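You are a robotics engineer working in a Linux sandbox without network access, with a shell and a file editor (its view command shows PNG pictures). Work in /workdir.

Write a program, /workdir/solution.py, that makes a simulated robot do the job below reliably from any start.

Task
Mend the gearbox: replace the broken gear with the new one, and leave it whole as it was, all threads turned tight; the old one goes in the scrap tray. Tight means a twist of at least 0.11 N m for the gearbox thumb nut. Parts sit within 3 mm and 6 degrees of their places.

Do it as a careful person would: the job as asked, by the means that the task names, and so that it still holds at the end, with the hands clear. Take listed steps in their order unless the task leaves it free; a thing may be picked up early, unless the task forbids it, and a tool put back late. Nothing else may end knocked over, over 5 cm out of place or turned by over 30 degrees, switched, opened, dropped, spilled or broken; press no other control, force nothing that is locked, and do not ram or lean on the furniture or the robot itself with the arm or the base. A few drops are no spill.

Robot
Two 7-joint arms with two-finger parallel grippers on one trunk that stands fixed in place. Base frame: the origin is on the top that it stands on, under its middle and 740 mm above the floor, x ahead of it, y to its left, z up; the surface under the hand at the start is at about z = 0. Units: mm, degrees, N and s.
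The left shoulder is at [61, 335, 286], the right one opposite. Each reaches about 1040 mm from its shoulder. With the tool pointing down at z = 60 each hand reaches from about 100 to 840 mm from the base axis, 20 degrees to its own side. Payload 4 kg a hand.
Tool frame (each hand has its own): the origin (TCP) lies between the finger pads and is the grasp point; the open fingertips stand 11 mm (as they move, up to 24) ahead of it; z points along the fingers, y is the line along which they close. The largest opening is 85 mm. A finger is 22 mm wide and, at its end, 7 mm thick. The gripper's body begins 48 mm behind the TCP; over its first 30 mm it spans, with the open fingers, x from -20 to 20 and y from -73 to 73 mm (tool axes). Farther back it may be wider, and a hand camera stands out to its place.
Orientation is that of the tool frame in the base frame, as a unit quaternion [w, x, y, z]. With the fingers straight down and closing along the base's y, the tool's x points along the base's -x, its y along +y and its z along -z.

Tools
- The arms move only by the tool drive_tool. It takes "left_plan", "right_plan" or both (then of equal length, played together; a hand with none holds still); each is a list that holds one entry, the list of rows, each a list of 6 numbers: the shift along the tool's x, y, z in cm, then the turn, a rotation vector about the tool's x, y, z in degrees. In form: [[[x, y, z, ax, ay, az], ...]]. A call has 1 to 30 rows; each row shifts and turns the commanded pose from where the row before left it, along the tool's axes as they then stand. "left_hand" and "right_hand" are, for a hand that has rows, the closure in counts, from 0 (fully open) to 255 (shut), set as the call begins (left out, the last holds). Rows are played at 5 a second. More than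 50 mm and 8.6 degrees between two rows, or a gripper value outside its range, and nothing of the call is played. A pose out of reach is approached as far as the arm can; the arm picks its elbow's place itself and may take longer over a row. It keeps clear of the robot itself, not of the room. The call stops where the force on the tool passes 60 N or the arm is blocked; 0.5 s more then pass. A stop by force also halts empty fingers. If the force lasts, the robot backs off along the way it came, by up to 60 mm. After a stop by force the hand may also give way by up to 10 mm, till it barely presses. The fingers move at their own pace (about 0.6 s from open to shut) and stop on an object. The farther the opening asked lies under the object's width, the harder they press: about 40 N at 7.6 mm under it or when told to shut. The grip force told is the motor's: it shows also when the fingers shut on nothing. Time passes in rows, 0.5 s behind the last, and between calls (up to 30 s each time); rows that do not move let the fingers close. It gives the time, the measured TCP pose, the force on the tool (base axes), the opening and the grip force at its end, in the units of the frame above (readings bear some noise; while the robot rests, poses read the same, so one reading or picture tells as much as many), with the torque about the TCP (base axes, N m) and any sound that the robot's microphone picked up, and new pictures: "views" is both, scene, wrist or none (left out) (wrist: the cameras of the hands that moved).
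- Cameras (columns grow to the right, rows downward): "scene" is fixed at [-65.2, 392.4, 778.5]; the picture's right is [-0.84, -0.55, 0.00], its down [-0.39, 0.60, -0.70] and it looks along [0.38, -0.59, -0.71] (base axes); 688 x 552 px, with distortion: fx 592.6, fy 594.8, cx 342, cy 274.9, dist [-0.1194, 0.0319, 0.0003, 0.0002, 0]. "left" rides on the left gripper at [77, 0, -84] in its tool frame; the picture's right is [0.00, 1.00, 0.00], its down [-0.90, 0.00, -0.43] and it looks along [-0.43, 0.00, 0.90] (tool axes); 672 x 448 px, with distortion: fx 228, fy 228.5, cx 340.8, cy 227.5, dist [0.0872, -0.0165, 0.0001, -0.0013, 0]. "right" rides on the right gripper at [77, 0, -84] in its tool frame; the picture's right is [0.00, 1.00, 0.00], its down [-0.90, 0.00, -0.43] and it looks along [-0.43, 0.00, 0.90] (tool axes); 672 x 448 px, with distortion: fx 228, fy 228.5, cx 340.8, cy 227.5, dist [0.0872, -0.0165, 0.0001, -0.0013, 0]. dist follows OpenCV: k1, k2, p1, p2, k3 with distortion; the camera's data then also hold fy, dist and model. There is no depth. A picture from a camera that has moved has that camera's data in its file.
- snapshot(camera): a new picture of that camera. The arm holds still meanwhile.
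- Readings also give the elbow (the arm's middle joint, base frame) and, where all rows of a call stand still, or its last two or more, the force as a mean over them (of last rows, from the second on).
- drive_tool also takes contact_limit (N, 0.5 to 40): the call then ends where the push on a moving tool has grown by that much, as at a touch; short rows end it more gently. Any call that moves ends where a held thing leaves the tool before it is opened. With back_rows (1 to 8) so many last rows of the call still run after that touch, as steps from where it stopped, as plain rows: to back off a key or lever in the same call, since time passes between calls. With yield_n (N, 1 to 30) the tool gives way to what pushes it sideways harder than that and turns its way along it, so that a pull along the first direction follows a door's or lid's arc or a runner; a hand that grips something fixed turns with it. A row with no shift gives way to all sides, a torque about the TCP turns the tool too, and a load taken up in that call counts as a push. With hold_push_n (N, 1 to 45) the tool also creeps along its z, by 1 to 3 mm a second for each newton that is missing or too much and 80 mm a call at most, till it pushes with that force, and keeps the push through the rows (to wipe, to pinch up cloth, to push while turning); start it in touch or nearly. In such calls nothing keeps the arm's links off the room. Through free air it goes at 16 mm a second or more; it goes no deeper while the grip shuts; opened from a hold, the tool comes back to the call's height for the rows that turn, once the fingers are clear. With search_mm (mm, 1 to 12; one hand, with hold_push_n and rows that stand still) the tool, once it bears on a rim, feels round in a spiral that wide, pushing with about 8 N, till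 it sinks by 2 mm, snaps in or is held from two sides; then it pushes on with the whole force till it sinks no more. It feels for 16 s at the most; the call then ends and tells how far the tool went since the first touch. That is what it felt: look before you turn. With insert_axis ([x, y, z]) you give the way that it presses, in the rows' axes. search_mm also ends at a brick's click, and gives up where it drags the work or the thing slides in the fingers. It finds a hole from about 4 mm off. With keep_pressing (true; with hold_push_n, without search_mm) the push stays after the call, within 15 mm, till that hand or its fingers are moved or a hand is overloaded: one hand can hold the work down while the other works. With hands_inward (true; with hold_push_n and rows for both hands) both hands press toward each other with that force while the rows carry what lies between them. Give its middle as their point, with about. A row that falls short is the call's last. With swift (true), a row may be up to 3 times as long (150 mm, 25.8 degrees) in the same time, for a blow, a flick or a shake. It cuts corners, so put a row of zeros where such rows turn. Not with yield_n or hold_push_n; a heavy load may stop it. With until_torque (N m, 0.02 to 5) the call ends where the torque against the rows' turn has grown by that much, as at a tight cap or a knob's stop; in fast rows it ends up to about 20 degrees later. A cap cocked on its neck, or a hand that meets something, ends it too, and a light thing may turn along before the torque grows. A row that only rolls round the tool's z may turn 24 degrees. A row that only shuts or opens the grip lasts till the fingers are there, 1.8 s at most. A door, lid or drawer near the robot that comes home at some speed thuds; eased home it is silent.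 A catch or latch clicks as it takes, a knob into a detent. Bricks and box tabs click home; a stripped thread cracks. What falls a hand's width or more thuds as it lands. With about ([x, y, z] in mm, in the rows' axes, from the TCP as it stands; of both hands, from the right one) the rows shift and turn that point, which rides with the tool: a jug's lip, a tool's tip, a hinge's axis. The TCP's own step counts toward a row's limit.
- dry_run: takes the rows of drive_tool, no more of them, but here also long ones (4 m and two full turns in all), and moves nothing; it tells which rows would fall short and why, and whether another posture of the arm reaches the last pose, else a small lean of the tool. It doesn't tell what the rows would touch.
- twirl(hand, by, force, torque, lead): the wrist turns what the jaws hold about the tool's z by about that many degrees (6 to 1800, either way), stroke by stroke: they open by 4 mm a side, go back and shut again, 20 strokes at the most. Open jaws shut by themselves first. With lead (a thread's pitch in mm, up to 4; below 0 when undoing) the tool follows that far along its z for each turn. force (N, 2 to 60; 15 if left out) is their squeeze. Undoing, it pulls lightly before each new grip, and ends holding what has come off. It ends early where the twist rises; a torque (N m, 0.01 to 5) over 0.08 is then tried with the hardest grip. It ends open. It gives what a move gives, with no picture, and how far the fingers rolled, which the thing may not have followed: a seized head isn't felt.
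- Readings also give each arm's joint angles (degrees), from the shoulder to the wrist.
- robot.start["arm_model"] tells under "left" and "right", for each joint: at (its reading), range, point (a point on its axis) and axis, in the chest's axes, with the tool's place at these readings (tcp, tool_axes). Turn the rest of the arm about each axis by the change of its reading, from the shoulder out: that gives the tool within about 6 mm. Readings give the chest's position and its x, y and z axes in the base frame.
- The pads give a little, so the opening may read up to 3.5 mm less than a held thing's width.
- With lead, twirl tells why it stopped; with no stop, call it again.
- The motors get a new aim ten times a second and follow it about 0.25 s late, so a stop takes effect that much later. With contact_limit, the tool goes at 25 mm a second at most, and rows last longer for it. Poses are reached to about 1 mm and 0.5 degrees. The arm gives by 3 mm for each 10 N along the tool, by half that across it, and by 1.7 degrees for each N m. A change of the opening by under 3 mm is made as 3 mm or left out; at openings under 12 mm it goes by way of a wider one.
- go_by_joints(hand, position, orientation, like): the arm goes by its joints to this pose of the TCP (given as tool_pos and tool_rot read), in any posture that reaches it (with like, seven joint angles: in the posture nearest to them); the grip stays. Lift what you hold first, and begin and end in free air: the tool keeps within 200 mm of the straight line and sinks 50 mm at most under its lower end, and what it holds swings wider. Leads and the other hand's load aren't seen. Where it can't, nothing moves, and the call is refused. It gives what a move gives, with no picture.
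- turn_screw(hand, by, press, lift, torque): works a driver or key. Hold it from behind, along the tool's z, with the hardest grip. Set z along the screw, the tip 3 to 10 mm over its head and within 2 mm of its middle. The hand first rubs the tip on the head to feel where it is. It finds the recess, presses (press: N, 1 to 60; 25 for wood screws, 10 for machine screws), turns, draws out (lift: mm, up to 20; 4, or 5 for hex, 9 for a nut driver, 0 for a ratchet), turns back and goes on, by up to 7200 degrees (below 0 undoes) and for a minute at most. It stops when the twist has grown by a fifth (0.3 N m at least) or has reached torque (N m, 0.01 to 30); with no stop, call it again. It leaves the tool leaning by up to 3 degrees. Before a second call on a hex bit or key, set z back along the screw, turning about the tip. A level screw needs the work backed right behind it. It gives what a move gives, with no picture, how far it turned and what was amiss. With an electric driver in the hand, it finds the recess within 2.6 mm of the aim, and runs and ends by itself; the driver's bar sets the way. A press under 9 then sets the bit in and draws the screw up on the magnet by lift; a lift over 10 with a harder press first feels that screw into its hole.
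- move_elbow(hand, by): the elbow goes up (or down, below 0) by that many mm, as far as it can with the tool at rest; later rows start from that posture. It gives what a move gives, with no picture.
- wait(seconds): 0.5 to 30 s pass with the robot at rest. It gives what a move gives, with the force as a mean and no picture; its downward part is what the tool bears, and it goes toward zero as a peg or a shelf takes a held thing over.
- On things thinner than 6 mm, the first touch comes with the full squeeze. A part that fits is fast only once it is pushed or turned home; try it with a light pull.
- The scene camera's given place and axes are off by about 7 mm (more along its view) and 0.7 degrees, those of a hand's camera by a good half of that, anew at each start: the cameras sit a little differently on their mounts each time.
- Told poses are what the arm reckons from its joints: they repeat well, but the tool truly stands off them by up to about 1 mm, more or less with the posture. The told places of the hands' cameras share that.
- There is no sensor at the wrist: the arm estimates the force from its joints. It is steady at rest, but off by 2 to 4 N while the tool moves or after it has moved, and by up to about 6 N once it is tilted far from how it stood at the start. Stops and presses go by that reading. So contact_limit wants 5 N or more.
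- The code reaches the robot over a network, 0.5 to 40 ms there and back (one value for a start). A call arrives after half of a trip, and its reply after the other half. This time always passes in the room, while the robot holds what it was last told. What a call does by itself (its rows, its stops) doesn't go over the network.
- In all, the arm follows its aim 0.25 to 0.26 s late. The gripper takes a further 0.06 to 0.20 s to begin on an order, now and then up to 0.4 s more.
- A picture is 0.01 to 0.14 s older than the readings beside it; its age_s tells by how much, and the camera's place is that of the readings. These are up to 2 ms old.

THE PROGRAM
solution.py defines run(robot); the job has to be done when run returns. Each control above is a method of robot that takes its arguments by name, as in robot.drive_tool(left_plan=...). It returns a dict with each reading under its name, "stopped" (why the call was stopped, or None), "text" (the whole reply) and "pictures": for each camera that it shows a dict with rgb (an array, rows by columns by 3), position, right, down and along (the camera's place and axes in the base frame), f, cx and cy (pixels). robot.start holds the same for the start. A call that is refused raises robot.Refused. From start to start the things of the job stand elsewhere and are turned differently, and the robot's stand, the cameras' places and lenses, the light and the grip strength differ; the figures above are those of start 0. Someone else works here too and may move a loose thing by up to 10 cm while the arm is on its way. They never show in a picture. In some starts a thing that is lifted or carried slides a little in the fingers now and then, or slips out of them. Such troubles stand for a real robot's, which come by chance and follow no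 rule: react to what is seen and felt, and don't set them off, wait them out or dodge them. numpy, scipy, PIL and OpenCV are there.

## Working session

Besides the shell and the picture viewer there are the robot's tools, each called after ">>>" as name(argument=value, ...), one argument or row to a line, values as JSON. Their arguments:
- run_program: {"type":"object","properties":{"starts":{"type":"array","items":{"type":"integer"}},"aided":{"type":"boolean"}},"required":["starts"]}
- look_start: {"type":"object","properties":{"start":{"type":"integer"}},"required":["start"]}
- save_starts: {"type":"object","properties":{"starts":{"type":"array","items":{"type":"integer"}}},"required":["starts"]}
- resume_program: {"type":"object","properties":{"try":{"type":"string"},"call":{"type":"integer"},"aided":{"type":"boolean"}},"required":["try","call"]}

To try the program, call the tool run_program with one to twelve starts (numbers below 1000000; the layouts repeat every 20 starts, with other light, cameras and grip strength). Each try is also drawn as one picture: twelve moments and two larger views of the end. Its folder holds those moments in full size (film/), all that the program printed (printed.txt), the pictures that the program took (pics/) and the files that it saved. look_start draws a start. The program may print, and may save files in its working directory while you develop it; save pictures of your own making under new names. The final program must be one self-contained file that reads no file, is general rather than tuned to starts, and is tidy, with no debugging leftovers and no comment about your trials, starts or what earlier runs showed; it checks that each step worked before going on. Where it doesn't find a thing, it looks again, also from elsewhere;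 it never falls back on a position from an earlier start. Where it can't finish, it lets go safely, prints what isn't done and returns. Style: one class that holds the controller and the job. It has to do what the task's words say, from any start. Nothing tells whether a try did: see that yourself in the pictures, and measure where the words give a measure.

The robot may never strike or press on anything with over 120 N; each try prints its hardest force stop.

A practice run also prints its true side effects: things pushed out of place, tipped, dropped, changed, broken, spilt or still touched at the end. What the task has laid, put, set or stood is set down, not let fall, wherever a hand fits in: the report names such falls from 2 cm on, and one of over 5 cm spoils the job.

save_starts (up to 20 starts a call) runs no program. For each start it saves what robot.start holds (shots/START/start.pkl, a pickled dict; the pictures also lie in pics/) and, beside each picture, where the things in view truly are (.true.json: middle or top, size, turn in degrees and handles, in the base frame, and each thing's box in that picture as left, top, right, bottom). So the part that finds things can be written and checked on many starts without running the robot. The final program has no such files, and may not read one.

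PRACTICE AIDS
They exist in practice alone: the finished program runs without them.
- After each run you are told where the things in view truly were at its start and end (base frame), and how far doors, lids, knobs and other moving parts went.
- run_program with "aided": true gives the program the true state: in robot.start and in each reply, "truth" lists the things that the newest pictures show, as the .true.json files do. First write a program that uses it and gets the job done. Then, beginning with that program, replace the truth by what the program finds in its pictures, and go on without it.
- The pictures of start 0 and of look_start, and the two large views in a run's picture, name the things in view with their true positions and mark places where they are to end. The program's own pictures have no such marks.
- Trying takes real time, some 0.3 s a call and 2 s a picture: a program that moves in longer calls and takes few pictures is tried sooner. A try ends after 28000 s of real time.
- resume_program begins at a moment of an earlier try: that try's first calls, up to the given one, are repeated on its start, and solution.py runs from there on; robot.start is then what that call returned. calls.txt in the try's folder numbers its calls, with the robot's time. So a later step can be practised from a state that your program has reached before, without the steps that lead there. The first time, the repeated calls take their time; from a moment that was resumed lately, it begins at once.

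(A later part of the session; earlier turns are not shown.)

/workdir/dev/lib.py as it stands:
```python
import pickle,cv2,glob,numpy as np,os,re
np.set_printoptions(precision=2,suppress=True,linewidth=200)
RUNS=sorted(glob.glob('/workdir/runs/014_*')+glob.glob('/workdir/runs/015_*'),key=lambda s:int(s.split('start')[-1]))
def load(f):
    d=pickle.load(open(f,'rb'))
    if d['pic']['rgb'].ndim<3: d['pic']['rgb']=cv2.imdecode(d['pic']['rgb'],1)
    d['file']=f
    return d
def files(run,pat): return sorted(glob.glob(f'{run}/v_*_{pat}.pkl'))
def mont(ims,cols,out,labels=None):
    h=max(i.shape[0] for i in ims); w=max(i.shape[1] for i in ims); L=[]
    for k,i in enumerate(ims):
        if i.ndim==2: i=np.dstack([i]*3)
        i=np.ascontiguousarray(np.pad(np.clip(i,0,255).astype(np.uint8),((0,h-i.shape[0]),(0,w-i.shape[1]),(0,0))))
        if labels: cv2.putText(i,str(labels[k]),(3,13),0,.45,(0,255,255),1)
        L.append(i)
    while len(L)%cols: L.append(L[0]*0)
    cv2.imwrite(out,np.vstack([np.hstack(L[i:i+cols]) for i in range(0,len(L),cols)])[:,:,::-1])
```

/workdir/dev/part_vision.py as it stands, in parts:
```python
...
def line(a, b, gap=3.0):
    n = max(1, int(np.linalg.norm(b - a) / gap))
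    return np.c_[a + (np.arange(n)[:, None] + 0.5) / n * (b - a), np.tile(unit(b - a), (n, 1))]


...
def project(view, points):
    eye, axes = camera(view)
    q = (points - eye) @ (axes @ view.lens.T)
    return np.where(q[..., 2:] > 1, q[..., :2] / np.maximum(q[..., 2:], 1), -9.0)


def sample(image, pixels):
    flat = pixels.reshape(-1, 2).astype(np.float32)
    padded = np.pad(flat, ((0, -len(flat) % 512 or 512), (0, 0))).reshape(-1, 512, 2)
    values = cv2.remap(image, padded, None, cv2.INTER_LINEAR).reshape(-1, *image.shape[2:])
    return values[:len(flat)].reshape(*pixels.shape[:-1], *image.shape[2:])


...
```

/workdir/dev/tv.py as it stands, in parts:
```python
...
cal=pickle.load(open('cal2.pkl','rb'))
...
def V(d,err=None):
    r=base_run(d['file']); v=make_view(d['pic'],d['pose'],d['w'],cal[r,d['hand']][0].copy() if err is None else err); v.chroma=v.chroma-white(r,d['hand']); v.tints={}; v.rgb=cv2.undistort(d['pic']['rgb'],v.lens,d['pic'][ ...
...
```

```bash
cd /workdir; cut -c1-150 runs/015_start5/printed.txt | grep -v "TEXT" | awk '/over new/{f=1} f' | head -100 | cut -c1-135
```

```text
    TRUTH 52 hover new [177.0, -116.0, 18.0] -29.0 tilt 0 in tool [ -0.   -0.2 108. ]
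 328.9 go       l [ 175.5 -114.9   81.7] yaw 89.8 e [-0.9  1.1  0.7] [ 0.1 -0.2 -0.2] F [0.3, -0.1, -0.3] Tz 0.14 w 34.5 0.0 j [ 4 17] 
    TRUTH 53 near new [177.0, -116.0, 18.0] -29.0 tilt 0 in tool [ 1.2 -1.2 63.7]
 330.1 go       l [ 175.7 -115.5   51.5] yaw 89.8 e [-0.7  0.5  0.5] [ 0.1 -0.2 -0.2] F [-0.8, 0.4, 1.1] Tz 0.12 w 34.5 0.1 j [ 3 17] 
 331.8 dither   l [ 175.2 -115.7   51.5] yaw 90.2 e [-1.2  0.3  0.5] [-0.  -0.   0.2] F [-0.8, 0.4, -0.4] Tz 0.01 w 34.5 0.1 j [ 3 17] 
   resync
 332.5 go       l [ 177.  -115.8   51.4] yaw 90.2 e [0.6 0.2 0.4] [-0.  -0.   0.2] F [-1.4, 0.7, -0.5] Tz 0.02 w 34.5 0.0 j [ 3 17] 
    TRUTH 54 around new [177.0, -116.0, 18.0] -29.0 tilt 0 in tool [ 0.2  0.  33.4]
 333.6 grip     l [ 176.9 -115.8   51.3] yaw 90.2 e [0.5 0.2 0.3] [-0.  -0.   0.2] F [-1.6, 0.7, -0.6] Tz 0.02 w 14.0 36.7 j [ 3 17] 
    TRUTH 55 grasped new [177.0, -116.0, 18.0] -29.0 tilt 1 in tool [ 0.2 -0.1 33.3]
 335.1 go       l [ 176.7 -115.3  136.4] yaw 90.2 e [0.3 0.7 0.4] [-0.  -0.   0.2] F [0.0, -0.3, -1.6] Tz -0.07 w 14.0 36.7 j [ 4 17] 
    TRUTH 56 held new [177.0, -115.0, 103.0] -29.0 tilt 1 in tool [-0.3 -0.3 33.4]
 336.8 go       l [388.6 -49.7 136.2] yaw 90.2 e [1.2 0.3 0.2] [-0.  -0.   0.2] F [0.8, 0.1, -0.5] Tz -0.03 w 14.0 36.6 j [ 5 44] 
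 338.5 dither   l [388.3 -49.7 136.6] yaw 89.8 e [0.9 0.3 0.6] [-0.1 -0.1 -0.2] F [0.5, 0.9, -1.7] Tz -0.07 w 14.0 36.8 j [ 5 44] 
    TRUTH 57 over new [389.0, -50.0, 103.0] -29.0 tilt 1 in tool [ 0.3 -0.7 33.6]
 343.9 go       l [388.1 -49.7  72.8] yaw 90.0 e [0.7 0.3 3.8] [-0.1 -0.2 -0. ] F [0.8, -1.1, 1.8] Tz 0.15 w 14.0 37.4 j [ 4 44] stoppe
    TRUTH 58 touch new [388.0, -50.0, 40.0] -29.0 tilt 1 in tool [ 0.3  0.2 32.8]
 345.0 grip     l [388.1 -49.7  72.7] yaw 90.0 e [ 0.7  0.3 -0.1] [-0.1 -0.1 -0. ] F [0.9, -1.1, 1.7] Tz 0.14 w 34.0 0.0 j [ 4 44] 
 345.9 go       l [388.2 -49.5 125.7] yaw 89.8 e [0.8 0.5 0.7] [-0.1 -0.2 -0.2] F [0.4, -0.9, 0.3] Tz -0.04 w 34.0 0.1 j [ 4 43] 
 347.2 go       l [388.2 -49.4 125. ] yaw 89.8 e [0.8 0.6 0. ] [-0.1 -0.2 -0.2] F [0.4, -0.7, 1.1] Tz -0.07 w 85.2 0.0 j [ 4 43] 
    TRUTH 59 seated new [388.0, -50.0, 40.0] -29.0 tilt 0 in tool [ 0.5  0.6 85. ]
 349.5 go       l [388.6 -50.2 328.7] yaw 89.8 e [ 1.2 -0.2 -1.3] [-0.1 -0.1 -0.2] F [-0.4, -0.3, 0.6] Tz 0.1 w 85.2 0.0 j [ 5 43] 
 353.2 go       l [451.9 438.6 379.6] yaw 89.8 e [ 1.9 -1.4 -0.4] [-0.  -0.2 -0.2] F [-0.5, -0.1, 1.6] Tz 0.11 w 85.2 0.0 j [ 25 112] 
 355.2 go       r [ 331.3 -168.8  329.9] yaw -90.2 e [ 1.3  1.2 -0.1] [-0.2 -0.  -0.2] F [1.0, 1.0, 0.1] Tz 0.07 w 34.5 0.0 j [-94  31]
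 355.9 go       r [ 331.2 -168.8  329.8] yaw -90.2 e [ 1.2  1.2 -0.2] [-0.1  0.1 -0.2] F [0.8, 1.1, 0.3] Tz 0.05 w 34.5 0.0 j [-94  31]
 358.0 go       r [177.1 -11.3 125. ] yaw -90.2 e [1.1 0.7 0. ] [-0.2  0.3 -0.2] F [1.2, 2.2, -1.5] Tz 0.14 w 85.2 0.1 j [-58 -19] 
    TRUTH 60 hover yellow [175.0, -13.0, 18.0] -90.0 tilt 0 in tool [ -1.4  -1.5 107. ]
 359.3 go       r [175.  -12.1  81.5] yaw -90.1 e [0.6 0.9 0.5] [-0.1  0.1 -0.1] F [0.2, 1.9, -1.4] Tz 0.04 w 34.5 0.1 j [-50 -25] 
    TRUTH 61 near yellow [175.0, -13.0, 18.0] -90.0 tilt 0 in tool [-0.8  0.1 63.5]
 360.3 go       r [174.9 -12.   50.9] yaw -90.1 e [ 0.5  1.  -0.1] [-0.1  0.2 -0.1] F [0.2, 2.1, -0.6] Tz 0.07 w 34.5 0.1 j [-45 -30] 
 362.0 dither   r [175.1 -11.7  50.8] yaw -90.1 e [ 0.7  1.3 -0.2] [ 0.   0.2 -0.1] F [0.9, 1.5, -1.5] Tz 0.0 w 34.5 0.0 j [-45 -30] 
   resync
 362.7 go       r [175.2 -13.   51.8] yaw -90.2 e [ 0.8 -0.   0.8] [ 0.1  0.2 -0.2] F [0.8, 2.5, -1.7] Tz 0.08 w 34.5 0.2 j [-45 -30] 
    TRUTH 62 around yellow [175.0, -13.0, 18.0] -90.0 tilt 0 in tool [-0.  -0.1 33.8]
 363.8 grip     r [175.7 -12.9  50.9] yaw -90.2 e [ 1.3  0.1 -0.1] [ 0.1  0.2 -0.2] F [0.2, 2.2, -1.4] Tz 0.01 w 16.0 37.1 j [-45 -30] 
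    TRUTH 63 grasped yellow [175.0, -13.0, 18.0] -90.0 tilt 1 in tool [-0.1 -0.6 32.9]
 366.1 go       r [175.6 -13.3 135.9] yaw -90.2 e [ 1.2 -0.3 -0.1] [ 0.1  0.2 -0.2] F [0.3, 2.2, -2.6] Tz 0.07 w 16.0 37.0 j [-59 -17] 
    TRUTH 64 held yellow [175.0, -13.0, 103.0] -90.0 tilt 1 in tool [ 0.3 -0.5 32.9]
 368.6 go       r [387.6 -88.7 135.6] yaw -90.2 e [ 0.2 -0.6 -0.4] [ 0.   0.2 -0.2] F [-0.1, 2.4, -2.7] Tz -0.01 w 16.0 36.9 j [-59  15
 370.3 dither   r [387.8 -88.3 135.5] yaw -90.0 e [ 0.4 -0.2 -0.5] [-0.2  0.2 -0. ] F [1.5, 2.1, -3.4] Tz -0.01 w 16.0 36.8 j [-59  15]
    TRUTH 65 over yellow [387.0, -87.0, 103.0] -90.0 tilt 1 in tool [ 1.4 -0.7 32.5]
!!! SLID yellow [ -1.4   1.3 -32.5] -0.5 1
 371.0 go       r [389.5 -89.8 136.4] yaw -90.1 e [ 0.7 -0.4  0.4] [-0.2  0.2 -0.1] F [1.4, 2.6, -2.7] Tz -0.07 w 16.0 37.3 j [-59  15]
 372.7 dither   r [389.1 -89.8 136.1] yaw -90.2 e [ 0.3 -0.4  0.1] [ 0.   0.2 -0.2] F [1.3, 2.6, -2.8] Tz -0.09 w 16.0 37.2 j [-59  15]
 377.9 go       r [389.  -89.4  72.4] yaw -90.1 e [ 0.2 -0.   3.4] [ 0.   0.2 -0.1] F [0.9, 0.9, 0.6] Tz 0.05 w 16.0 36.6 j [-52  10] s
    TRUTH 66 touch yellow [388.0, -88.0, 40.0] -90.0 tilt 1 in tool [ 1.4 -0.9 32.4]
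 378.9 grip     r [389.6 -90.1  72.3] yaw -90.1 e [ 0.8 -0.7 -0.1] [ 0.   0.2 -0.1] F [0.0, 1.4, 0.4] Tz 0.08 w 34.5 0.1 j [-52  10] 
 380.5 go       r [389.4 -90.  124.8] yaw -90.1 e [ 0.6 -0.6 -0.2] [ 0.   0.2 -0.1] F [0.5, 1.8, -1.7] Tz 0.04 w 34.5 0.1 j [-57  15] 
 381.7 go       r [388.1 -89.  124.8] yaw -90.1 e [ 0.7 -0.9 -0.2] [ 0.   0.2 -0.1] F [0.5, 1.5, -1.6] Tz 0.04 w 85.2 0.0 j [-57  15] 
    TRUTH 67 seated yellow [388.0, -88.0, 40.0] -90.0 tilt 0 in tool [ 1.   0.1 84.8]
 382.5 go       r [388.  -89.  124.7] yaw -90.1 e [ 0.6 -0.9 -0.3] [ 0.   0.2 -0.1] F [0.6, 1.4, -1.7] Tz 0.06 w 85.2 0.0 j [-57  15] 
 383.7 go       r [276.6 -36.7 124.7] yaw -90.1 e [ 0.6 -0.7 -0.3] [ 0.   0.  -0.1] F [1.4, 2.4, -0.8] Tz 0.16 w 85.2 0.0 j [-57  -3] 
    TRUTH 68 hover plate [275.0, -37.0, 5.0] -90.0 tilt 0 in tool [ -0.3  -1.6 119.7]
 385.4 go       r [276.1 -37.8  54. ] yaw -90.1 e [ 1.7 -0.8 -0. ] [ 0.   0.2 -0.1] F [-0.6, 1.7, -0.7] Tz 0.07 w 60.5 0.0 j [-47 -12] 
    TRUTH 69 near plate [275.0, -37.0, 5.0] -90.0 tilt 0 in tool [ 0.8 -1.  49. ]
 386.5 go       r [275.5 -38.6  23.9] yaw -90.1 e [ 1.1 -1.6 -0.1] [ 0.   0.2 -0.1] F [0.5, 2.2, -0.2] Tz 0.03 w 60.5 0.0 j [-42 -16] 
 388.2 dither   r [276.1 -37.4  24.3] yaw -90.2 e [ 1.7 -0.4  0.3] [ 0.   0.2 -0.2] F [0.1, 2.7, -1.1] Tz 0.07 w 60.5 0.0 j [-42 -15] 
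   resync
 388.9 go       r [273.9 -37.7  24. ] yaw -90.2 e [-0.5 -0.7 -0. ] [ 0.1  0.2 -0.2] F [1.8, 2.3, -1.0] Tz 0.05 w 60.5 0.1 j [-42 -16] 
    TRUTH 70 around plate [275.0, -37.0, 5.0] -90.0 tilt 0 in tool [ 0.7  1.2 19. ]
 390.6 grip     r [273.9 -37.8  24. ] yaw -90.2 e [-0.5 -0.8 -0. ] [ 0.1  0.2 -0.2] F [1.8, 2.3, -1.3] Tz -0.01 w 44.0 37.1 j [-42 -16]
    TRUTH 71 grasped plate [273.0, -37.0, 5.0] -90.0 tilt 0 in tool [ 0.8 -0.8 19. ]
 392.8 go       r [273.2 -37.9 108.4] yaw -90.2 e [-1.2 -0.9 -0.6] [ 0.   0.2 -0.2] F [0.6, 1.9, -2.4] Tz 0.03 w 44.0 37.3 j [-54  -5] 
    TRUTH 72 held plate [272.0, -36.0, 89.0] -90.0 tilt 0 in tool [ 1.9 -1.2 19.4]
 394.7 go       r [386.  -50.9 109.7] yaw -90.2 e [-1.4 -0.9  0.7] [ 0.   0.2 -0.2] F [0.8, 2.0, -3.2] Tz -0.03 w 44.0 36.9 j [-54  11]
 397.2 dither   r [387.2 -51.3 108.6] yaw -90.0 e [-0.2 -1.3 -0.4] [-0.2  0.  -0. ] F [1.2, 2.1, -2.7] Tz 0.02 w 44.0 36.6 j [-53  11] 
   resync
 397.9 go       r [386.7 -49.5 109.5] yaw -90.0 e [-0.7  0.5  0.5] [-0.2  0.  -0. ] F [0.9, 1.0, -2.8] Tz -0.03 w 44.0 36.5 j [-53  11]
    TRUTH 73 over plate [386.0, -48.0, 90.0] -90.0 tilt 0 in tool [ 1.6 -0.7 19.5]
!!! SLID plate [ -1.3   1.5 -19.5] 0.5 0
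 398.6 go       r [388.6 -51.4 108.6] yaw -90.0 e [-0.1  0.1 -0.4] [-0.2  0.  -0. ] F [0.8, 1.8, -3.1] Tz -0.02 w 44.0 36.6 j [-53  11]
 400.3 dither   r [388.2 -51.2 109.1] yaw -90.2 e [-0.5  0.3  0.1] [ 0.1  0.1 -0.2] F [0.4, 2.0, -2.7] Tz -0.13 w 44.0 36.8 j [-53  11]
 403.6 go       r [388.7 -51.   74.6] yaw -90.3 e [0.  0.5 4.1] [ 0.1  0.1 -0.3] F [1.2, 1.4, 1.3] Tz 0.06 w 44.0 37.4 j [-51   8] stop
    TRUTH 74 touch plate [387.0, -50.0, 55.0] -90.0 tilt 0 in tool [ 1.  -1.7 19.6]
 404.5 grip     r [388.7 -51.   74.5] yaw -90.3 e [ 0.   0.5 -0.1] [ 0.1  0.1 -0.3] F [0.6, 1.4, 0.9] Tz 0.07 w 60.8 0.1 j [-51   8] 
 405.5 go       r [388.  -51.3 125.5] yaw -90.3 e [-0.7  0.2  0.5] [ 0.2  0.1 -0.3] F [1.1, 1.8, -2.0] Tz 0.02 w 60.8 0.0 j [-55  12] 
 406.8 go       r [386.6 -49.7 125.4] yaw -90.3 e [-0.8  0.3  0.4] [ 0.2  0.1 -0.3] F [1.1, 1.0, -1.3] Tz -0.02 w 85.2 0.1 j [-55  12] 
    TRUTH 75 seated plate [387.0, -50.0, 55.0] -90.0 tilt 0 in tool [-0.6  0.5 70.4]
 407.5 go       r [386.6 -49.7 125.4] yaw -90.3 e [-0.8  0.3  0.4] [ 0.2  0.1 -0.3] F [1.1, 1.0, -1.3] Tz 0.0 w 85.2 0.1 j [-55  12] 
 409.0 go       r [311.7 132.2 124.7] yaw -90.3 e [-0.3  0.2 -0.3] [-0.1  0.1 -0.3] F [0.4, 0.8, -2.3] Tz 0.04 w 85.2 0.1 j [-50  -2] 
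    TRUTH 76 hover nutA [312.0, 132.0, 6.0] -154.0 tilt 0 in tool [ -0.    0.5 118.7]
 410.4 go       r [310.9 132.2  56.3] yaw -90.3 e [-0.5  0.2  0.3] [ 0.   0.2 -0.3] F [0.5, 2.4, -0.2] Tz 0.02 w 40.8 0.0 j [-47  -6] 
    TRUTH 77 near nutA [312.0, 132.0, 6.0] -154.0 tilt 0 in tool [-0.2  1.2 50.3]
 411.6 go       r [311.3 132.1  25.9] yaw -90.3 e [-0.1  0.1 -0.1] [-0.1  0.1 -0.3] F [-0.3, 1.6, -0.9] Tz 0.13 w 40.8 0.1 j [-44  -7] 
 413.3 dither   r [310.9 132.5  26.2] yaw -90.2 e [-0.5  0.5  0.2] [ 0.   0.3 -0.2] F [1.2, 2.4, -1.3] Tz 0.03 w 40.8 0.0 j [-44  -6] 
    TRUTH 78 around nutA [312.0, 132.0, 6.0] -154.0 tilt 0 in tool [-0.5  1.2 20.2]
 414.4 grip     r [310.9 132.5  26.2] yaw -90.2 e [-0.5  0.5  0.2] [ 0.   0.3 -0.2] F [1.3, 2.2, -1.3] Tz 0.03 w 22.5 36.8 j [-44  -6] 
    TRUTH 79 grasped nutA [310.0, 131.0, 6.0] -154.0 tilt 2 in tool [-1.5 -0.8 20.2]
 415.9 go       r [310.7 132.2 111.7] yaw -90.2 e [-0.7  0.2  0.7] [ 0.1  0.2 -0.2] F [1.5, 1.4, -2.5] Tz -0.1 w 22.5 37.1 j [-50  -3] 
    TRUTH 80 held nutA [310.0, 131.0, 92.0] -154.0 tilt 2 in tool [-1.2 -0.6 19.7]
 419.6 go       r [387.   38.9 110.9] yaw 24.0 e [-0.4 -0.  -0.1] [ 0.1  0.1 -0.4] F [0.3, 2.3, -2.3] Tz 0.0 w 22.5 37.0 j [-75 108] 
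 421.3 dither   r [386.9  39.1 111.2] yaw 24.3 e [-0.5  0.2  0.2] [-0.   0.2 -0.1] F [0.9, 1.4, -0.4] Tz 0.05 w 22.5 37.0 j [-74 109] 
    TRUTH 81 over nutA [387.0, 39.0, 92.0] -39.0 tilt 2 in tool [-0.1 -0.1 19.2]
 423.8 go       r [388.3  38.9  90.5] yaw 24.2 e [ 0.9 -0.   8.5] [ 0.   0.  -0.2] F [0.3, 2.4, 1.0] Tz 0.13 w 22.5 36.4 j [-73 108] st
    TRUTH 82 touch nutA [388.0, 39.0, 71.0] -39.0 tilt 0 in tool [ 0.2  0.2 19.5]
 428.7 screw    r [388.7  38.7  90.2] yaw 108.1 e [ 1.3 -0.2  1.5] [-0.  -0.3 -0.3] F [2.3, 0.8, 0.4] Tz 0.08 w 22.5 19.4 j [ 62 -79] 
   NUT [47.0]
 429.6 pull     r [388.7  38.8  90.2] yaw 108.1 e [ 1.3 -0.1 -2.5] [-0.1 -0.2 -0.3] F [4.2, 2.5, -7.3] Tz 0.06 w 22.5 19.7 j [ 62 -79] 
 430.3 unpull   r [388.7  38.8  90.2] yaw 108.1 e [ 1.3 -0.1  1.5] [-0.1 -0.2 -0.3] F [2.5, 1.0, 0.7] Tz 0.06 w 22.5 19.8 j [ 62 -79] 
    TRUTH 83 in nutA [388.0, 39.0, 70.0] 47.0 tilt 0 in tool [-0.5  0.7 20.2]
```

```bash
cd /workdir; for f in runs/01[45]_start*/printed.txt; do grep -H -B3 -A4 "held thing left" $f | cut -c1-175; done; grep -H "MOVED\|MISS\|STUCK" runs/01[45]_start*/printed.txt; grep -h -B1 "heard: snap" runs/015_start*/printed.txt | grep -v "^--" | grep -v heard | cut -c1-110; grep -n "dry_run" dev/*.py | head
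```

```text
runs/014_start1/printed.txt- 241.5 undo     r [337.  -90.   94.2] yaw 17.1 e [-0.4 -1.1 -0.8] [0.2 0.1 0.1] F [0.2, 1.0, -11.3] Tz 0.04 w 22.0 18.9 j [-72  99] 
runs/014_start1/printed.txt-    TRUTH 25 grasped nutB [338.0, -89.0, 70.0] 4.0 tilt 0 in tool [-1.3  0.6 24.2]
runs/014_start1/printed.txt- 242.7 go       r [336.6 -90.1  96.5] yaw 17.1 e [-0.8 -1.2 -5.7] [0.2 0.4 0.1] F [2.0, 2.6, -24.0] Tz 0.03 w 22.0 38.6 j [-73  99] 
runs/014_start1/printed.txt: 243.5 go       r [336.8 -90.1 114.7] yaw 17.1 e [-0.6 -1.2  3.7] [-0.1 -0.2  0.1] F [-1.5, -1.1, -1.6] Tz 0.19 w 0.0 25.5 j [-75 101] stopped in r
runs/014_start1/printed.txt-!!! LOST nutB
runs/014_start1/printed.txt-    TRUTH 26 lost nutB [338.0, -89.0, 70.0] 4.0 tilt 0 in tool [-1.3  0.8 44.7]
runs/014_start1/printed.txt- 245.0 grip     r [336.7 -89.9 114.5] yaw 17.1 e [-0.7 -1.  -0.2] [-0.1 -0.1  0.1] F [-1.6, -1.1, -1.2] Tz 0.22 w 85.3 0.0 j [-74 101] 
runs/014_start1/printed.txt- 246.0 go       r [336.7 -90.1 199.8] yaw 17.1 e [-0.7 -1.2 -0.2] [ 0.  -0.2  0.1] F [-1.1, -0.8, -0.9] Tz 0.14 w 85.3 0.0 j [-84 109] 
--
runs/014_start1/printed.txt-    TRUTH 30 held plate [337.0, 0.0, 69.0] -90.0 tilt 7 in tool [ 1.2  0.2 19.3]
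runs/014_start1/printed.txt- 258.2 go       r [336.3  -4.4 104.7] yaw -89.7 e [-1.1 -4.4 -4.3] [ 0.  -0.2  0.3] F [2.0, -6.0, -13.8] Tz 0.21 w 43.9 39.7 j [-43   9] 
runs/014_start1/printed.txt-    TRUTH 31 held plate [337.0, -3.0, 86.0] -90.0 tilt 19 in tool [ 1.4  0.7 18.7]
runs/014_start1/printed.txt: 259.5 go       r [223.3  14.6 108.4] yaw -89.4 e [-0.7 -1.4 -0.6] [ 0.1 -0.6  0.6] F [0.5, 0.4, -1.1] Tz 0.1 w 0.0 0.6 j [-44  -7] stopped in row 
runs/014_start1/printed.txt-!!! LOST plate
runs/014_start1/printed.txt-    TRUTH 32 lost plate [293.0, -12.0, 54.0] -59.0 tilt 19 in tool [-27.5  68.9  55. ]
runs/014_start1/printed.txt- 260.9 grip     r [223.4  14.4 108. ] yaw -89.5 e [ 0.1 -0.2 -0.4] [-0.   0.3 -0.2] F [0.2, 0.6, -1.1] Tz 0.1 w 85.3 0.1 j [-44  -7] 
runs/014_start1/printed.txt- 262.0 go       r [223.1  15.  200.4] yaw -89.5 e [-0.2  0.4  0.4] [ 0.1 -0.2 -0.2] F [-0.7, -0.3, -0.5] Tz 0.05 w 85.3 0.0 j [-51   2] 
--
runs/014_start1/printed.txt-    TRUTH 39 grasped broken [338.0, 0.0, 40.0] -90.0 tilt 0 in tool [ 0.9 -0.1 32.4]
runs/014_start1/printed.txt- 292.8 go       l [338.    0.6  81.4] yaw 90.0 e [ 0.6  0.6 -7.6] [0.3 0.2 0. ] F [3.0, -5.2, -17.6] Tz 0.17 w 14.0 40.2 j [12 50] 
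runs/014_start1/printed.txt-    TRUTH 40 held broken [338.0, 0.0, 49.0] -90.0 tilt 2 in tool [ 0.8 -0.1 32.4]
runs/014_start1/printed.txt: 294.1 go       l [337.8   0.6 114.3] yaw 90.0 e [  0.4   0.6 -21.7] [0. 0. 0.] F [0.3, -1.6, -0.1] Tz 0.28 w 0.0 32.1 j [13 49] stopped in row 5 (
runs/014_start1/printed.txt-!!! LOST broken
runs/014_start1/printed.txt-    TRUTH 41 lost broken [338.0, 0.0, 40.0] -93.0 tilt 0 in tool [ 0.6 -0.2 74.3]
runs/014_start1/printed.txt- 295.5 grip     l [337.9   0.5 114.4] yaw 90.0 e [0.5 0.5 0.1] [0. 0. 0.] F [-0.1, 0.1, 0.5] Tz 0.2 w 85.3 0.1 j [13 49] 
runs/014_start1/printed.txt- 297.2 go       l [337.3  -0.3 199.5] yaw 90.0 e [-0.1 -0.3 -0.5] [0. 0. 0.] F [0.2, -0.3, 1.1] Tz 0.06 w 85.3 0.1 j [13 46] 
runs/014_start2/printed.txt-    TRUTH 89 around nutB [196.0, 98.0, 6.0] -143.0 tilt 0 in tool [-0.1  0.9 19.7]
runs/014_start2/printed.txt- 562.3 grip     r [195.2  98.1  25.8] yaw -90.1 e [-0.2  0.1 -0.2] [-0.   0.2 -0.1] F [-0.9, -2.6, 2.7] Tz 0.21 w 22.3 43.8 j [10 29] 
runs/014_start2/printed.txt-    TRUTH 90 grasped nutB [195.0, 98.0, 6.0] -144.0 tilt 0 in tool [-0.1 -0.1 19.8]
runs/014_start2/printed.txt: 563.8 go       r [195.1  98.2 111.7] yaw -90.0 e [-0.3  0.2  0.7] [-0. -0.  0.] F [0.0, -1.8, -1.0] Tz -0.05 w 0.0 31.0 j [13 27] stopped in row 5
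runs/014_start2/printed.txt-!!! LOST nutB
runs/014_start2/printed.txt-    TRUTH 91 lost nutB [271.0, 49.0, 6.0] -160.0 tilt 0 in tool [-49.2  75.9 105.7]
runs/014_start2/printed.txt- 565.4 grip     r [195.1  98.3 111.6] yaw -90.0 e [-0.3  0.3 -0.1] [-0. -0.  0.] F [0.0, -1.6, -1.3] Tz -0.03 w 84.7 0.0 j [13 27] 
runs/014_start2/printed.txt- 566.4 go       r [195.3  97.9 199.9] yaw -90.0 e [-0.1 -0.1 -0.1] [ 0.2 -0.   0. ] F [0.5, 0.2, 0.1] Tz 0.11 w 84.7 0.1 j [14 24] 
runs/015_start7/printed.txt-    TRUTH 79 grasped nutA [354.0, 189.0, 6.0] -165.0 tilt 1 in tool [ 0.5 -0.6 19.6]
runs/015_start7/printed.txt- 387.9 go       r [354.3 189.1 111.4] yaw -90.2 e [-0.1  0.1  0.4] [ 0.1 -0.1 -0.2] F [-1.4, -1.4, -0.8] Tz 0.0 w 22.3 45.4 j [-41   7] 
runs/015_start7/printed.txt-    TRUTH 80 held nutA [354.0, 190.0, 92.0] -165.0 tilt 1 in tool [ 0.9 -0.3 19.4]
runs/015_start7/printed.txt: 390.6 go       r [342.6 120.3 111.1] yaw -6.0 e [ 5.2 31.4  0.1] [  0.3  -0.2 -38.5] F [-1.7, 1.3, 0.9] Tz -0.08 w 0.0 35.8 j [-60  80] stopped in
runs/015_start7/printed.txt-    TEXT heard: thud
runs/015_start7/printed.txt-!!! LOST nutA
runs/015_start7/printed.txt-    TRUTH 81 lost nutA [343.0, 131.0, 8.0] -95.0 tilt 0 in tool [  1.1  10.3 103.1]
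runs/015_start7/printed.txt- 392.0 grip     r [342.8 120.4 111.1] yaw -6.0 e [0.2 0.1 0. ] [-0.1  0.  -0. ] F [-2.0, 0.6, 0.3] Tz -0.06 w 84.7 0.2 j [-60  80] 
runs/015_start9/printed.txt- 164.1 go       r [337.1  89.  102.3] yaw 31.9 e [-0.3  0.1 -0.7] [ 0.1 -0.1 -0.1] F [0.5, -1.7, -0.3] Tz -0.09 w 22.4 36.1 j [-59 117] 
runs/015_start9/printed.txt- 165.0 go       r [336.7  88.9 109.9] yaw 31.9 e [-0.7 -0.  -1.1] [ 0.1  0.  -0.1] F [0.0, -1.5, -0.6] Tz 0.04 w 22.4 35.7 j [-59 117] 
runs/015_start9/printed.txt-    TRUTH 20 held nutA [337.0, 89.0, 90.0] -43.0 tilt 0 in tool [-0.3 -0.1 19.9]
runs/015_start9/printed.txt: 168.2 go       r [350.1 177.  109.5] yaw -72.8 e [ -1.9 -15.   -1.5] [-0.1  0.1 17.2] F [0.7, -1.9, 1.9] Tz 0.14 w 0.0 26.6 j [-33  29] stopped in
runs/015_start9/printed.txt-!!! LOST nutA
runs/015_start9/printed.txt-    TRUTH 21 lost nutA [319.0, 154.0, 6.0] 17.0 tilt 180 in tool [-12.6 -36.4 103.6]
runs/015_start9/printed.txt- 169.6 grip     r [350.3 176.6 109.6] yaw -72.6 e [ 0.2 -0.4  0.1] [0.  0.  0.2] F [-0.3, -0.5, 0.3] Tz 0.04 w 85.2 0.1 j [-33  29] 
runs/015_start9/printed.txt- 171.5 go       r [350.6 177.7 199.7] yaw -72.6 e [ 0.5  0.7 -0.3] [-0.1  0.1  0.2] F [0.4, -2.9, 1.0] Tz -0.02 w 85.2 0.1 j [-34  32] 
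runs/014_start1/printed.txt:!!! STUCK new
runs/014_start17/printed.txt:!!! STUCK plate
runs/014_start2/printed.txt:!!! MOVED2 nutB [ 31. -23.]
runs/015_start6/printed.txt:!!! MOVED2 new [-78.  -2.]
 695.3 press    r [337.8  39.7 103.6] yaw -90.0 e [ 0.4  1.6 -1.4] [ 0.  -0.3 -0. ] F [0.0, -4.6, 24.1] Tz 0.1
 688.3 press    r [288.3  38.9 103.1] yaw -90.2 e [ 0.9  0.8 -1.9] [-0.  -0.2 -0.2] F [-2.1, -5.1, 24.8] Tz 0.
 689.2 press    r [288.3  39.1 103.2] yaw -90.0 e [ 0.9  1.  -1.8] [-0.2 -0.3 -0. ] F [0.2, -6.1, 25.7] Tz -0.
 711.2 press    r [388.2 -61.3 103.2] yaw -90.1 e [ 0.8  0.6 -1.8] [-0.1 -0.1 -0.1] F [-2.3, -4.8, 25.5] Tz 0.
 719.8 press    r [388.1 -60.8 103.5] yaw -90.0 e [ 0.7  1.1 -1.6] [-0.2 -0.4 -0. ] F [-0.8, -4.6, 24.0] Tz 0.
 741.1 press    r [286.1  39.2 104.4] yaw -90.2 e [-1.3  1.1 -1.6] [-0.2 -0.3 -0.2] F [-0.2, -4.7, 24.5] Tz 0.
 718.8 press    r [387.9 -11.3 103.4] yaw -89.8 e [ 0.5  0.6 -0.9] [-0.2 -0.9  0.2] F [-3.5, -7.8, 44.7] Tz -0
 703.2 press    r [387.4 -10.7 103.6] yaw -90.2 e [-0.   1.2 -1.2] [-0.2 -0.4 -0.2] F [-6.4, -7.9, 43.9] Tz 0.
 725.1 press    r [387.3  39.1 103.1] yaw -90.2 e [-0.1  1.  -0.8] [-0.2 -0.4 -0.2] F [-6.2, -8.2, 43.9] Tz -0
 699.2 press    r [337.   38.8 103.2] yaw -90.2 e [-0.4  0.7 -1.8] [-0.3 -0.1 -0.2] F [-3.5, -6.1, 26.8] Tz 0.
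 697.0 press    r [387.1 -11.2 102.9] yaw -90.0 e [-0.3  0.7 -1.1] [-0.1 -0.4 -0. ] F [-7.5, -8.7, 45.4] Tz -0
dev/e3.py:7:    r=robot.dry_run(right_plan=[[[0,0,0,0,0,0]]]); print(r)
dev/e3.py:8:    r=robot.dry_run(right_plan=[[[30,17.8,10,0,0,0]]]); print(r)
```

```bash
cd /workdir; python3 - <<'E'
import json,glob
for i in range(20):
    T={}
    for f in glob.glob(f'shots/{i}/pics/*.true.json')+glob.glob(f'shots/{i}/*.true.json'):
        d=json.load(open(f))
        L=d if isinstance(d,list) else d.get('things') or d.get('truth') or list(d.values())[0]
        for t in L:
            if 'centre' in t: T[t['name']]=t
    g=lambda n: [round(v) for v in T[n]['centre'][:2]] if n in T else None
    print(i,'G',g('green top plate'),'new',g('new gear'),'tray',g('scrap tray'),T.get('scrap tray',{}).get('yaw'),'leaflet',[ (g(n),T[n].get('size'),T[n].get('yaw')) for n in T if 'leaflet' in n])
print({n:(t['centre'],t.get('size')) for n,t in T.items()})
E
```

```text
0 G [338, 0] new [412, 187] tray [233, -262] -57.0 leaflet [([575, -15], [420.0, 193.0, 265.0], -91.0)]
1 G [338, 0] new [127, -64] tray None None leaflet [([546, 13], [420.0, 193.0, 265.0], -95.0)]
2 G [388, -50] new [208, 187] tray [207, -34] 66.0 leaflet [([600, -41], [420.0, 193.0, 265.0], -86.0)]
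3 G [288, 0] new [112, 13] tray None None leaflet [([518, -71], [420.0, 193.0, 265.0], -86.0)]
4 G [388, -50] new [280, 198] tray None None leaflet [([583, -64], [420.0, 193.0, 265.0], -78.0)]
5 G [388, -50] new [177, -116] tray [280, -268] -166.0 leaflet [([569, -159], [420.0, 193.0, 265.0], -89.0)]
6 G [388, 0] new [131, 141] tray None None leaflet [([602, -51], [420.0, 193.0, 265.0], -100.0)]
7 G [338, 0] new [288, 241] tray None None leaflet [([534, -7], [420.0, 193.0, 265.0], -93.0)]
8 G [388, -50] new [275, 116] tray None None leaflet [([590, -65], [420.0, 193.0, 265.0], -98.0)]
9 G [338, 0] new [296, 256] tray None None leaflet [([530, 9], [420.0, 193.0, 265.0], -86.0)]
10 G [338, 0] new [388, 181] tray [339, -217] -65.0 leaflet [([569, 70], [420.0, 193.0, 265.0], -91.0)]
11 G [288, 0] new [170, -26] tray [217, -211] -105.0 leaflet [([459, -119], [420.0, 193.0, 265.0], -94.0)]
12 G [288, 0] new [207, 180] tray [186, -238] -85.0 leaflet [([466, -23], [420.0, 193.0, 265.0], -101.0)]
13 G [338, 0] new [235, 100] tray None None leaflet [([521, 42], [420.0, 193.0, 265.0], -97.0)]
14 G [388, -100] new [233, 44] tray None None leaflet [([602, -101], [420.0, 193.0, 265.0], -83.0)]
15 G [388, -100] new [280, -174] tray [275, -315] -71.0 leaflet [([586, -136], [420.0, 193.0, 265.0], -83.0)]
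16 G [288, 0] new [154, 201] tray [288, -230] -100.0 leaflet [([489, 23], [420.0, 193.0, 265.0], -91.0)]
17 G [288, 0] new [261, 185] tray [160, -204] -100.0 leaflet [([455, -107], [420.0, 193.0, 265.0], -96.0)]
18 G [338, 0] new [202, 109] tray None None leaflet [([530, -52], [420.0, 193.0, 265.0], -80.0)]
19 G [338, 0] new [211, 26] tray None None leaflet [([543, -57], [420.0, 193.0, 265.0], -98.0)]
{'steel pinion': ([338.0, 38.0, 49.0], [18.0, 18.0, 55.0]), 'new gear': ([211.0, 26.0, 18.0], [56.0, 56.0, 36.0]), 'yellow gear': ([338.0, -38.0, 40.0], [56.0, 56.0, 36.0]), 'green top plate': ([338.0, 0.0, 55.0], [216.0, 44.0, 10.0]), 'gearbox thumb nut': ([338.0, -89.0, 66.0], [23.0, 23.0, 12.0]), 'red handwheel': ([338.0, 38.0, 74.0], [48.0, 48.0, 21.0]), 'broken gear': ([338.0, 0.0, 40.0], [56.0, 56.0, 36.0]), 'leaflet': ([543.0, -57.0, 133.0], [420.0, 193.0, 265.0]), 'brass pole': ([428.0, 413.0, 47.0], [12.0, 12.0, 84.0]), 'white horse': ([303.0, 340.0, 22.0], [56.0, 12.0, 44.0])}
```

```bash
cd /workdir; grep -l "fall short\|falls short\|dry" runs/*/printed.txt | head; grep -h -i "short" runs/00*/printed.txt | cut -c1-900 | head -5; head -3 runs/004_start0/printed.txt | cut -c1-900; cat dev/base.py | head -60; grep -h "" runs/016_start9/printed.txt | cut -c1-200 | tail -15
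```

```text
runs/004_start0/printed.txt
{'stopped': None, 'text': 'right hand would fall short: row 1 (row 1: joint 4 at its end (1 is at the shoulder); short by 79.0 mm and 0.0 degrees; no clear posture reaches the last pose from here; it does with the tool turned by [21.0, -21.0, 0.0] degrees about the base axes)', 'right hand would fall short': 'row 1 (row 1: joint 4 at its end (1 is at the shoulder); short by 79.0 mm and 0.0 degrees; no clear posture reaches the last pose from here; it does with the tool turned by [21.0, -21.0, 0.0] degrees about the base axes)', 'truth': [{'name': 'steel pinion', 'centre': [338.0, 38.0, 49.0], 'size': [18.0, 18.0, 55.0], 'yaw': -90.0, 'tilt': 0, 'foot_top_z': [22.0, 77.0]}, {'name': 'new gear', 'centre': [412.0, 187.0, 18.0], 'size': [56.0, 56.0, 36.0], 'yaw': -40.0, 'tilt': 0, 'foot_top_z': [0.0, 36.0]}, {'name': 'yellow gear', 'centre': [338.0, -38.0, 40.0], 'size': [56.0, 56.0, 36.0], 
go 3.7 l [299.6 379.7 330.2] yaw -0.1 e [-0.4 -0.3  0.2] [-0.3 -0.1 -0.1] F [-0.2, -1.1, 1.7] T [0.25, 0.06, -0.09] w 85.3 0.2 
go 6.6 r [ 338.1 -100.   250.6] yaw -90.1 e [0.1 0.  0.6] [-0.2 -0.  -0.1] F [0.8, -0.3, -0.1] T [0.15, 0.18, -0.01] w 85.3 0.1 
[1.3, 16.6, -48.3, 104.2, 13.7, 65.4, 35.7]
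import numpy as np, cv2, pickle
from scipy.spatial.transform import Rotation as Rot
np.set_printoptions(precision=2,suppress=True,linewidth=200)
DOWN=np.diag([-1.,1,-1])
def quat(q): return Rot.from_quat([q[1],q[2],q[3],q[0]]).as_matrix()
def toq(R):
    q=Rot.from_matrix(R).as_quat(); return [float(q[3]),*map(float,q[:3])]
def Rz(a): return Rot.from_euler('z',a,degrees=True).as_matrix()
def Ry(a): return Rot.from_euler('y',a,degrees=True).as_matrix()
def Rx(a): return Rot.from_euler('x',a,degrees=True).as_matrix()
def Y(a): return Rz(a)@DOWN
def cnt(w): return int(np.clip(round(255*(1-w/85.)),0,255))
def extra(res):
    for l in res['text'].split('\n'):
        if not any(l.startswith(k) for k in ['left_','right_','chest','time','left joints','right joints','truth','stopped']): print('    TEXT',l[:400])
class B:
    def __init__(s,robot):
        s.r=robot; s.last=robot.start; s.n=0; s.cmd={}
        for h in ('left','right'): s.sync(h)
    def sync(s,h): s.cmd[h]=s.pose(h)
    def pose(s,h): return np.array(s.last[h+'_tool_pos'],float),quat(s.last[h+'_tool_rot'])
    def note(s,res,h,tag=''):
        s.last=res
        p,R=s.pose(h); c,C=s.cmd[h]
        yaw=np.degrees(np.arctan2(-R[0,1],R[1,1]))
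        print(tag,res['time'],h[0],p,'yaw %.1f'%yaw,'e',np.round(p-c,1),np.round(Rot.from_matrix(R@C.T).as_rotvec(degrees=True),1),'F',res[h+'_ft_force'],'T',res[h+'_wrist_torque'],'w',res[h+'_grip_width'],res[h+'_gripper_force'],(res['stopped'] or '')[:60])
        extra(res)
        return res
    def rows(s,h,p,R,step=40,ang=8):
        p0,R0=s.cmd[h]
        rv=Rot.from_matrix(R0.T@R).as_rotvec(degrees=True)
        n=max(1,int(np.ceil(max(np.linalg.norm(p-p0)/step,np.linalg.norm(rv)/ang))))
        dR=Rot.from_rotvec(rv/n,degrees=True).as_matrix(); out=[]
        for i in range(n):
            out.append([*map(float,R0.T@(p-p0)/n/10),*map(float,rv/n)]); R0=R0@dR
        return out
    def go(s,h,p,R=None,grip=None,step=40,ang=8,still=0,**k):
        R=s.cmd[h][1] if R is None else R
        p=np.array(p,float)
        rows=s.rows(h,p,R,step,ang)+[[0]*6]*still
        s.cmd[h]=(p,R)
        while rows:
            a={h+'_plan':[rows[:30]]}; rows=rows[30:]
            if grip is not None: a[h+'_hand']=int(grip)
            res=s.note(s.r.drive_tool(**a,**k),h,'go')
            if res['stopped'] or 'hold_push_n' in k: s.sync(h); break
        return res
    def up(s,h,z,**k):
        return s.go(h,[*s.cmd[h][0][:2],z],**k)
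    def jgo(s,h,p,R):
        s.cmd[h]=(np.array(p,float),R)
        return s.note(s.r.go_by_joints(hand=h,position=[float(v) for v in p],orientation=toq(R),like=s.last[h+'_joint angles']),h,'jgo')
    def grip(s,h,c,n=1):
        return s.note(s.r.drive_tool(**{h+'_plan':[[[0]*6]*n],h+'_hand':int(c)}),h,'grip')
    def twirl(s,h,**k):
        res=s.note(s.r.twirl(hand=h,**k),h,'twirl'); s.sync(h); return res
    def snap(s,h,name=None,show=()):
        res=s.r.snapshot(camera=h); pic=res['pictures'][h]
        s.n+=1
        pickle.dump({'pic':pic,'truth':res.get('truth'),'pose':s.pose(h if h!='scene' else 'left'),'last':{k:v for k,v in s.last.items() if k not in('pictures','truth')}},open(f'v_{name or s.n}.pkl','wb'))
 172.7 go       r [319.2 153.4 125.2] yaw -90.1 e [ 0.2 -0.6  0.2] [-0.1 -0.1 -0.1] F [1.8, -1.4, 0.5] Tz 0.05 w 85.2 0.0 j [-29  11] 
    TRUTH 1 hover nutA unseen
Traceback (most recent call last):
  File "solution.py", line 249, in run
    s.go([319,154,125],-90); t=s.snap('hover','nutA'); q=np.array(t['centre'][:2])-[.6,0]
                                                                  ~^^^^^^^^^^
TypeError: 'NoneType' object is not subscriptable
```

```bash
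cd /workdir/dev; cat > t11.py <<'E'
from tv import *
r='/workdir/runs/015_start5'
G=cal[r,'right'][1]
ims=[]
fs=[files(r,'cal_')[4],files(r,'cal_')[6],files(r,'seated_broken')[0],files(r,'seated_new')[0]]
for f,z in zip(fs,(0,22,22,22)):
    d=load(f); v=V(d)
    P=np.stack(np.meshgrid(np.arange(-70,70,1/3),np.arange(-160,160,1/3),[z],indexing='ij'),-1)[:,:,0]+np.r_[G[:2],0]
    im=(255*(sample(v.rgb,project(v,P))/255.)**.7).astype(np.uint8).copy()
    for k in range(-160,160,20): cv2.line(im,((k+160)*3,0),((k+160)*3,8),(255,0,0)); cv2.putText(im,str(k),((k+160)*3,30),0,.35,(255,0,0))
    for k in range(-60,70,20): cv2.line(im,(0,(k+70)*3),(8,(k+70)*3),(255,0,0)); cv2.putText(im,str(k),(10,(k+70)*3),0,.35,(255,0,0))
    ims.append(im)
mont(ims,2,'a.png',['z0','z22','z22','z22'])
E
python3 t11.py
```

```text
(no output)
```

View /workdir/dev/a.png

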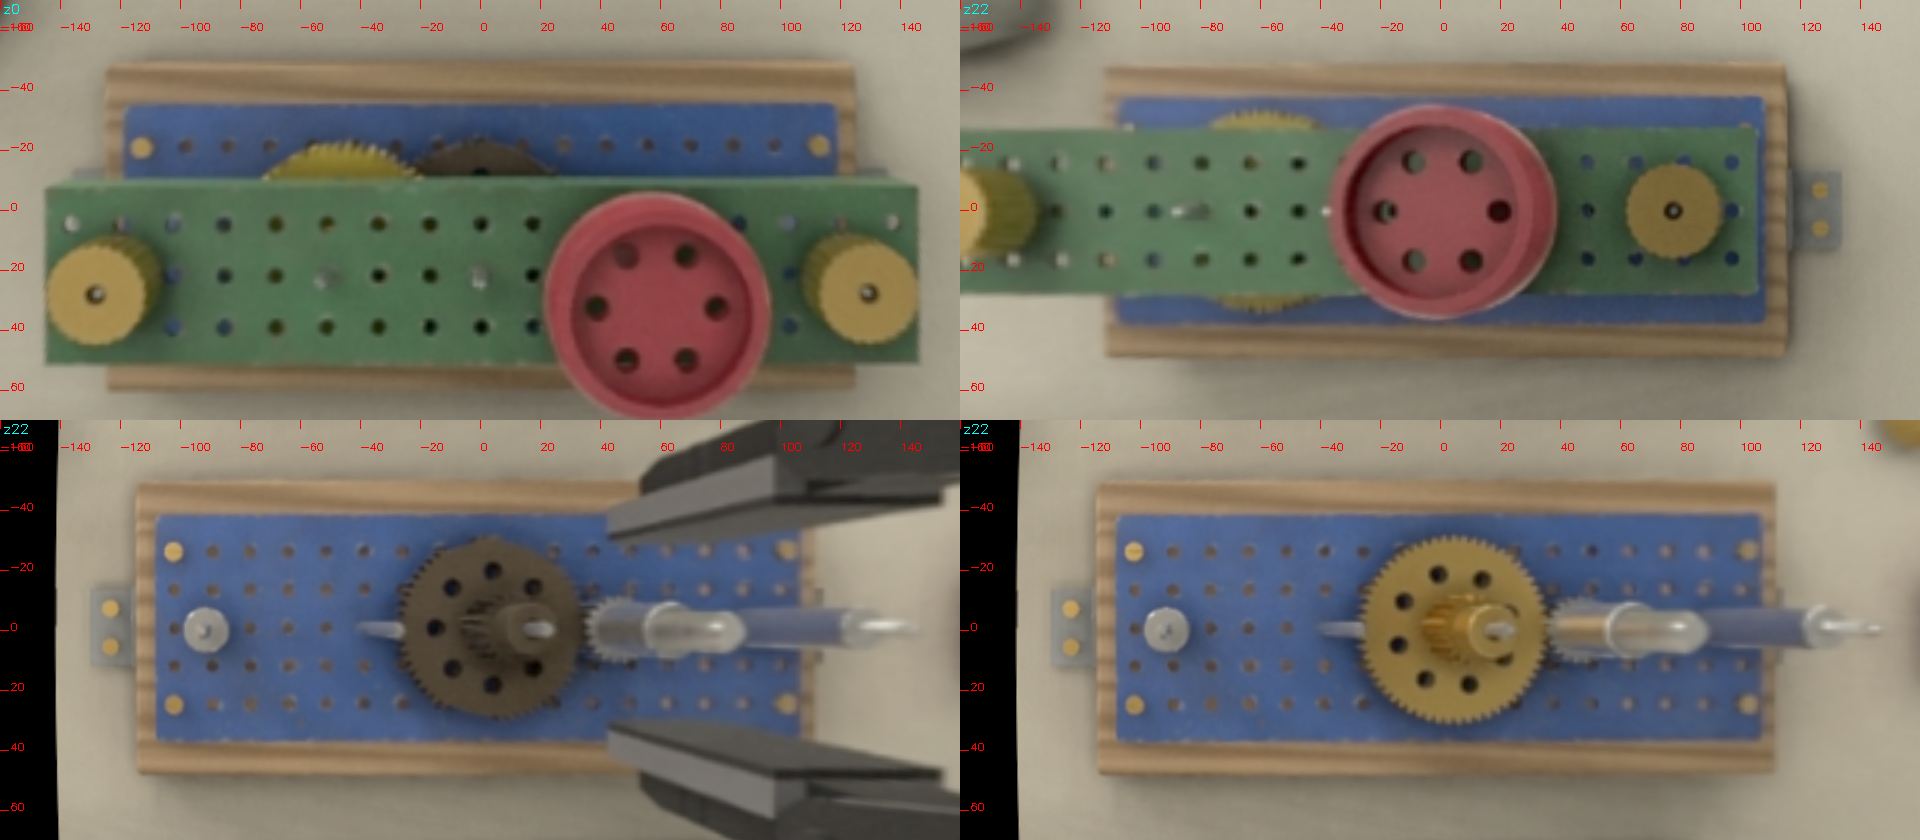

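```bash
cd /workdir; cat dev/e3.py | head -12; cat > solution.py <<'E'
import numpy as np
from scipy.spatial.transform import Rotation as Rot
DOWN=np.diag([-1.,1,-1])
def turn(v): return Rot.from_rotvec(v,degrees=True).as_matrix()
def pointing(yaw,lean=0): return turn([0,0,yaw])@DOWN@turn([0,lean,0])
def run(robot):
    b=np.degrees(np.arctan2(160,220))
    q=Rot.from_matrix(pointing(-90)).as_quat()
    r=robot.go_by_joints(hand='right',position=[330,-170,320],orientation=[q[3],*q[:3]],like=[b,20,0,95,0,65,(-90-b)%360-180])
    p0=np.array(r['right_tool_pos']); R0=pointing(-90)
    def dry(p,yaw,lean):
        B=lambda p:np.degrees(np.arctan2(p[1]+330,p[0]-60))
        y1=B(p)+(yaw-B(p))%360; y0=B(p0)+(-90-B(p0))%360
        rows=[];q,Q=p0,R0
        for t in np.linspace(0,1,5)[1:]:
            qi=p0+(np.array(p)-p0)*t; Qi=pointing(y0+(y1-y0)*t,lean*t)
            rows.append([*map(float,Q.T@(qi-q)/10),*map(float,Rot.from_matrix(Q.T@Qi).as_rotvec(degrees=True))]); q,Q=qi,Qi
        r=robot.dry_run(right_plan=[rows]); r.pop('truth',None); return r
    print(dry([330,0,100],-90,0))
    for z in (26,125,230):
        print('z',z,[(d,int('right hand would fall short' not in dry([60+d*.6,-330+d*.8,z],-90,0))) for d in (200,220,240,260,680,700,720,740,760,780)])
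    for p in ([200,0,30],[330,-200,30],[330,150,30],[200,200,30]):
        for lean in (-33,60):
            print(p,lean,''.join('+' if 'right hand would fall short' not in dry(p,yaw,lean) else '-' for yaw in range(0,360,30)))
    print(dry([120,0,50],0,0)['text'][:300])
    print(dry([112,13,50],-90,0)['text'][:300])
E
```

```text
def run(robot):
    b=B(robot); h='right'
    W=Y(-90)
    b.go('left',[300,380,330],DOWN)
    b.go(h,[338,-100,250],W); print(b.last['right_joint angles'])
    b.go(h,[338,38,130],W)
    r=robot.dry_run(right_plan=[[[0,0,0,0,0,0]]]); print(r)
    r=robot.dry_run(right_plan=[[[30,17.8,10,0,0,0]]]); print(r)
    rng=np.random.default_rng(0)
    for i in range(6): b.go(h,np.array([338,38,130])+rng.normal(size=3)*10,W)
    for i in range(4): b.go(h,np.array([338,38,130])+rng.normal(size=3)*10,W,step=2,still=3)
    for i in range(3): b.jgo(h,np.array([338,38,130])+rng.normal(size=3)*10,W); b.grip(h,0)
```

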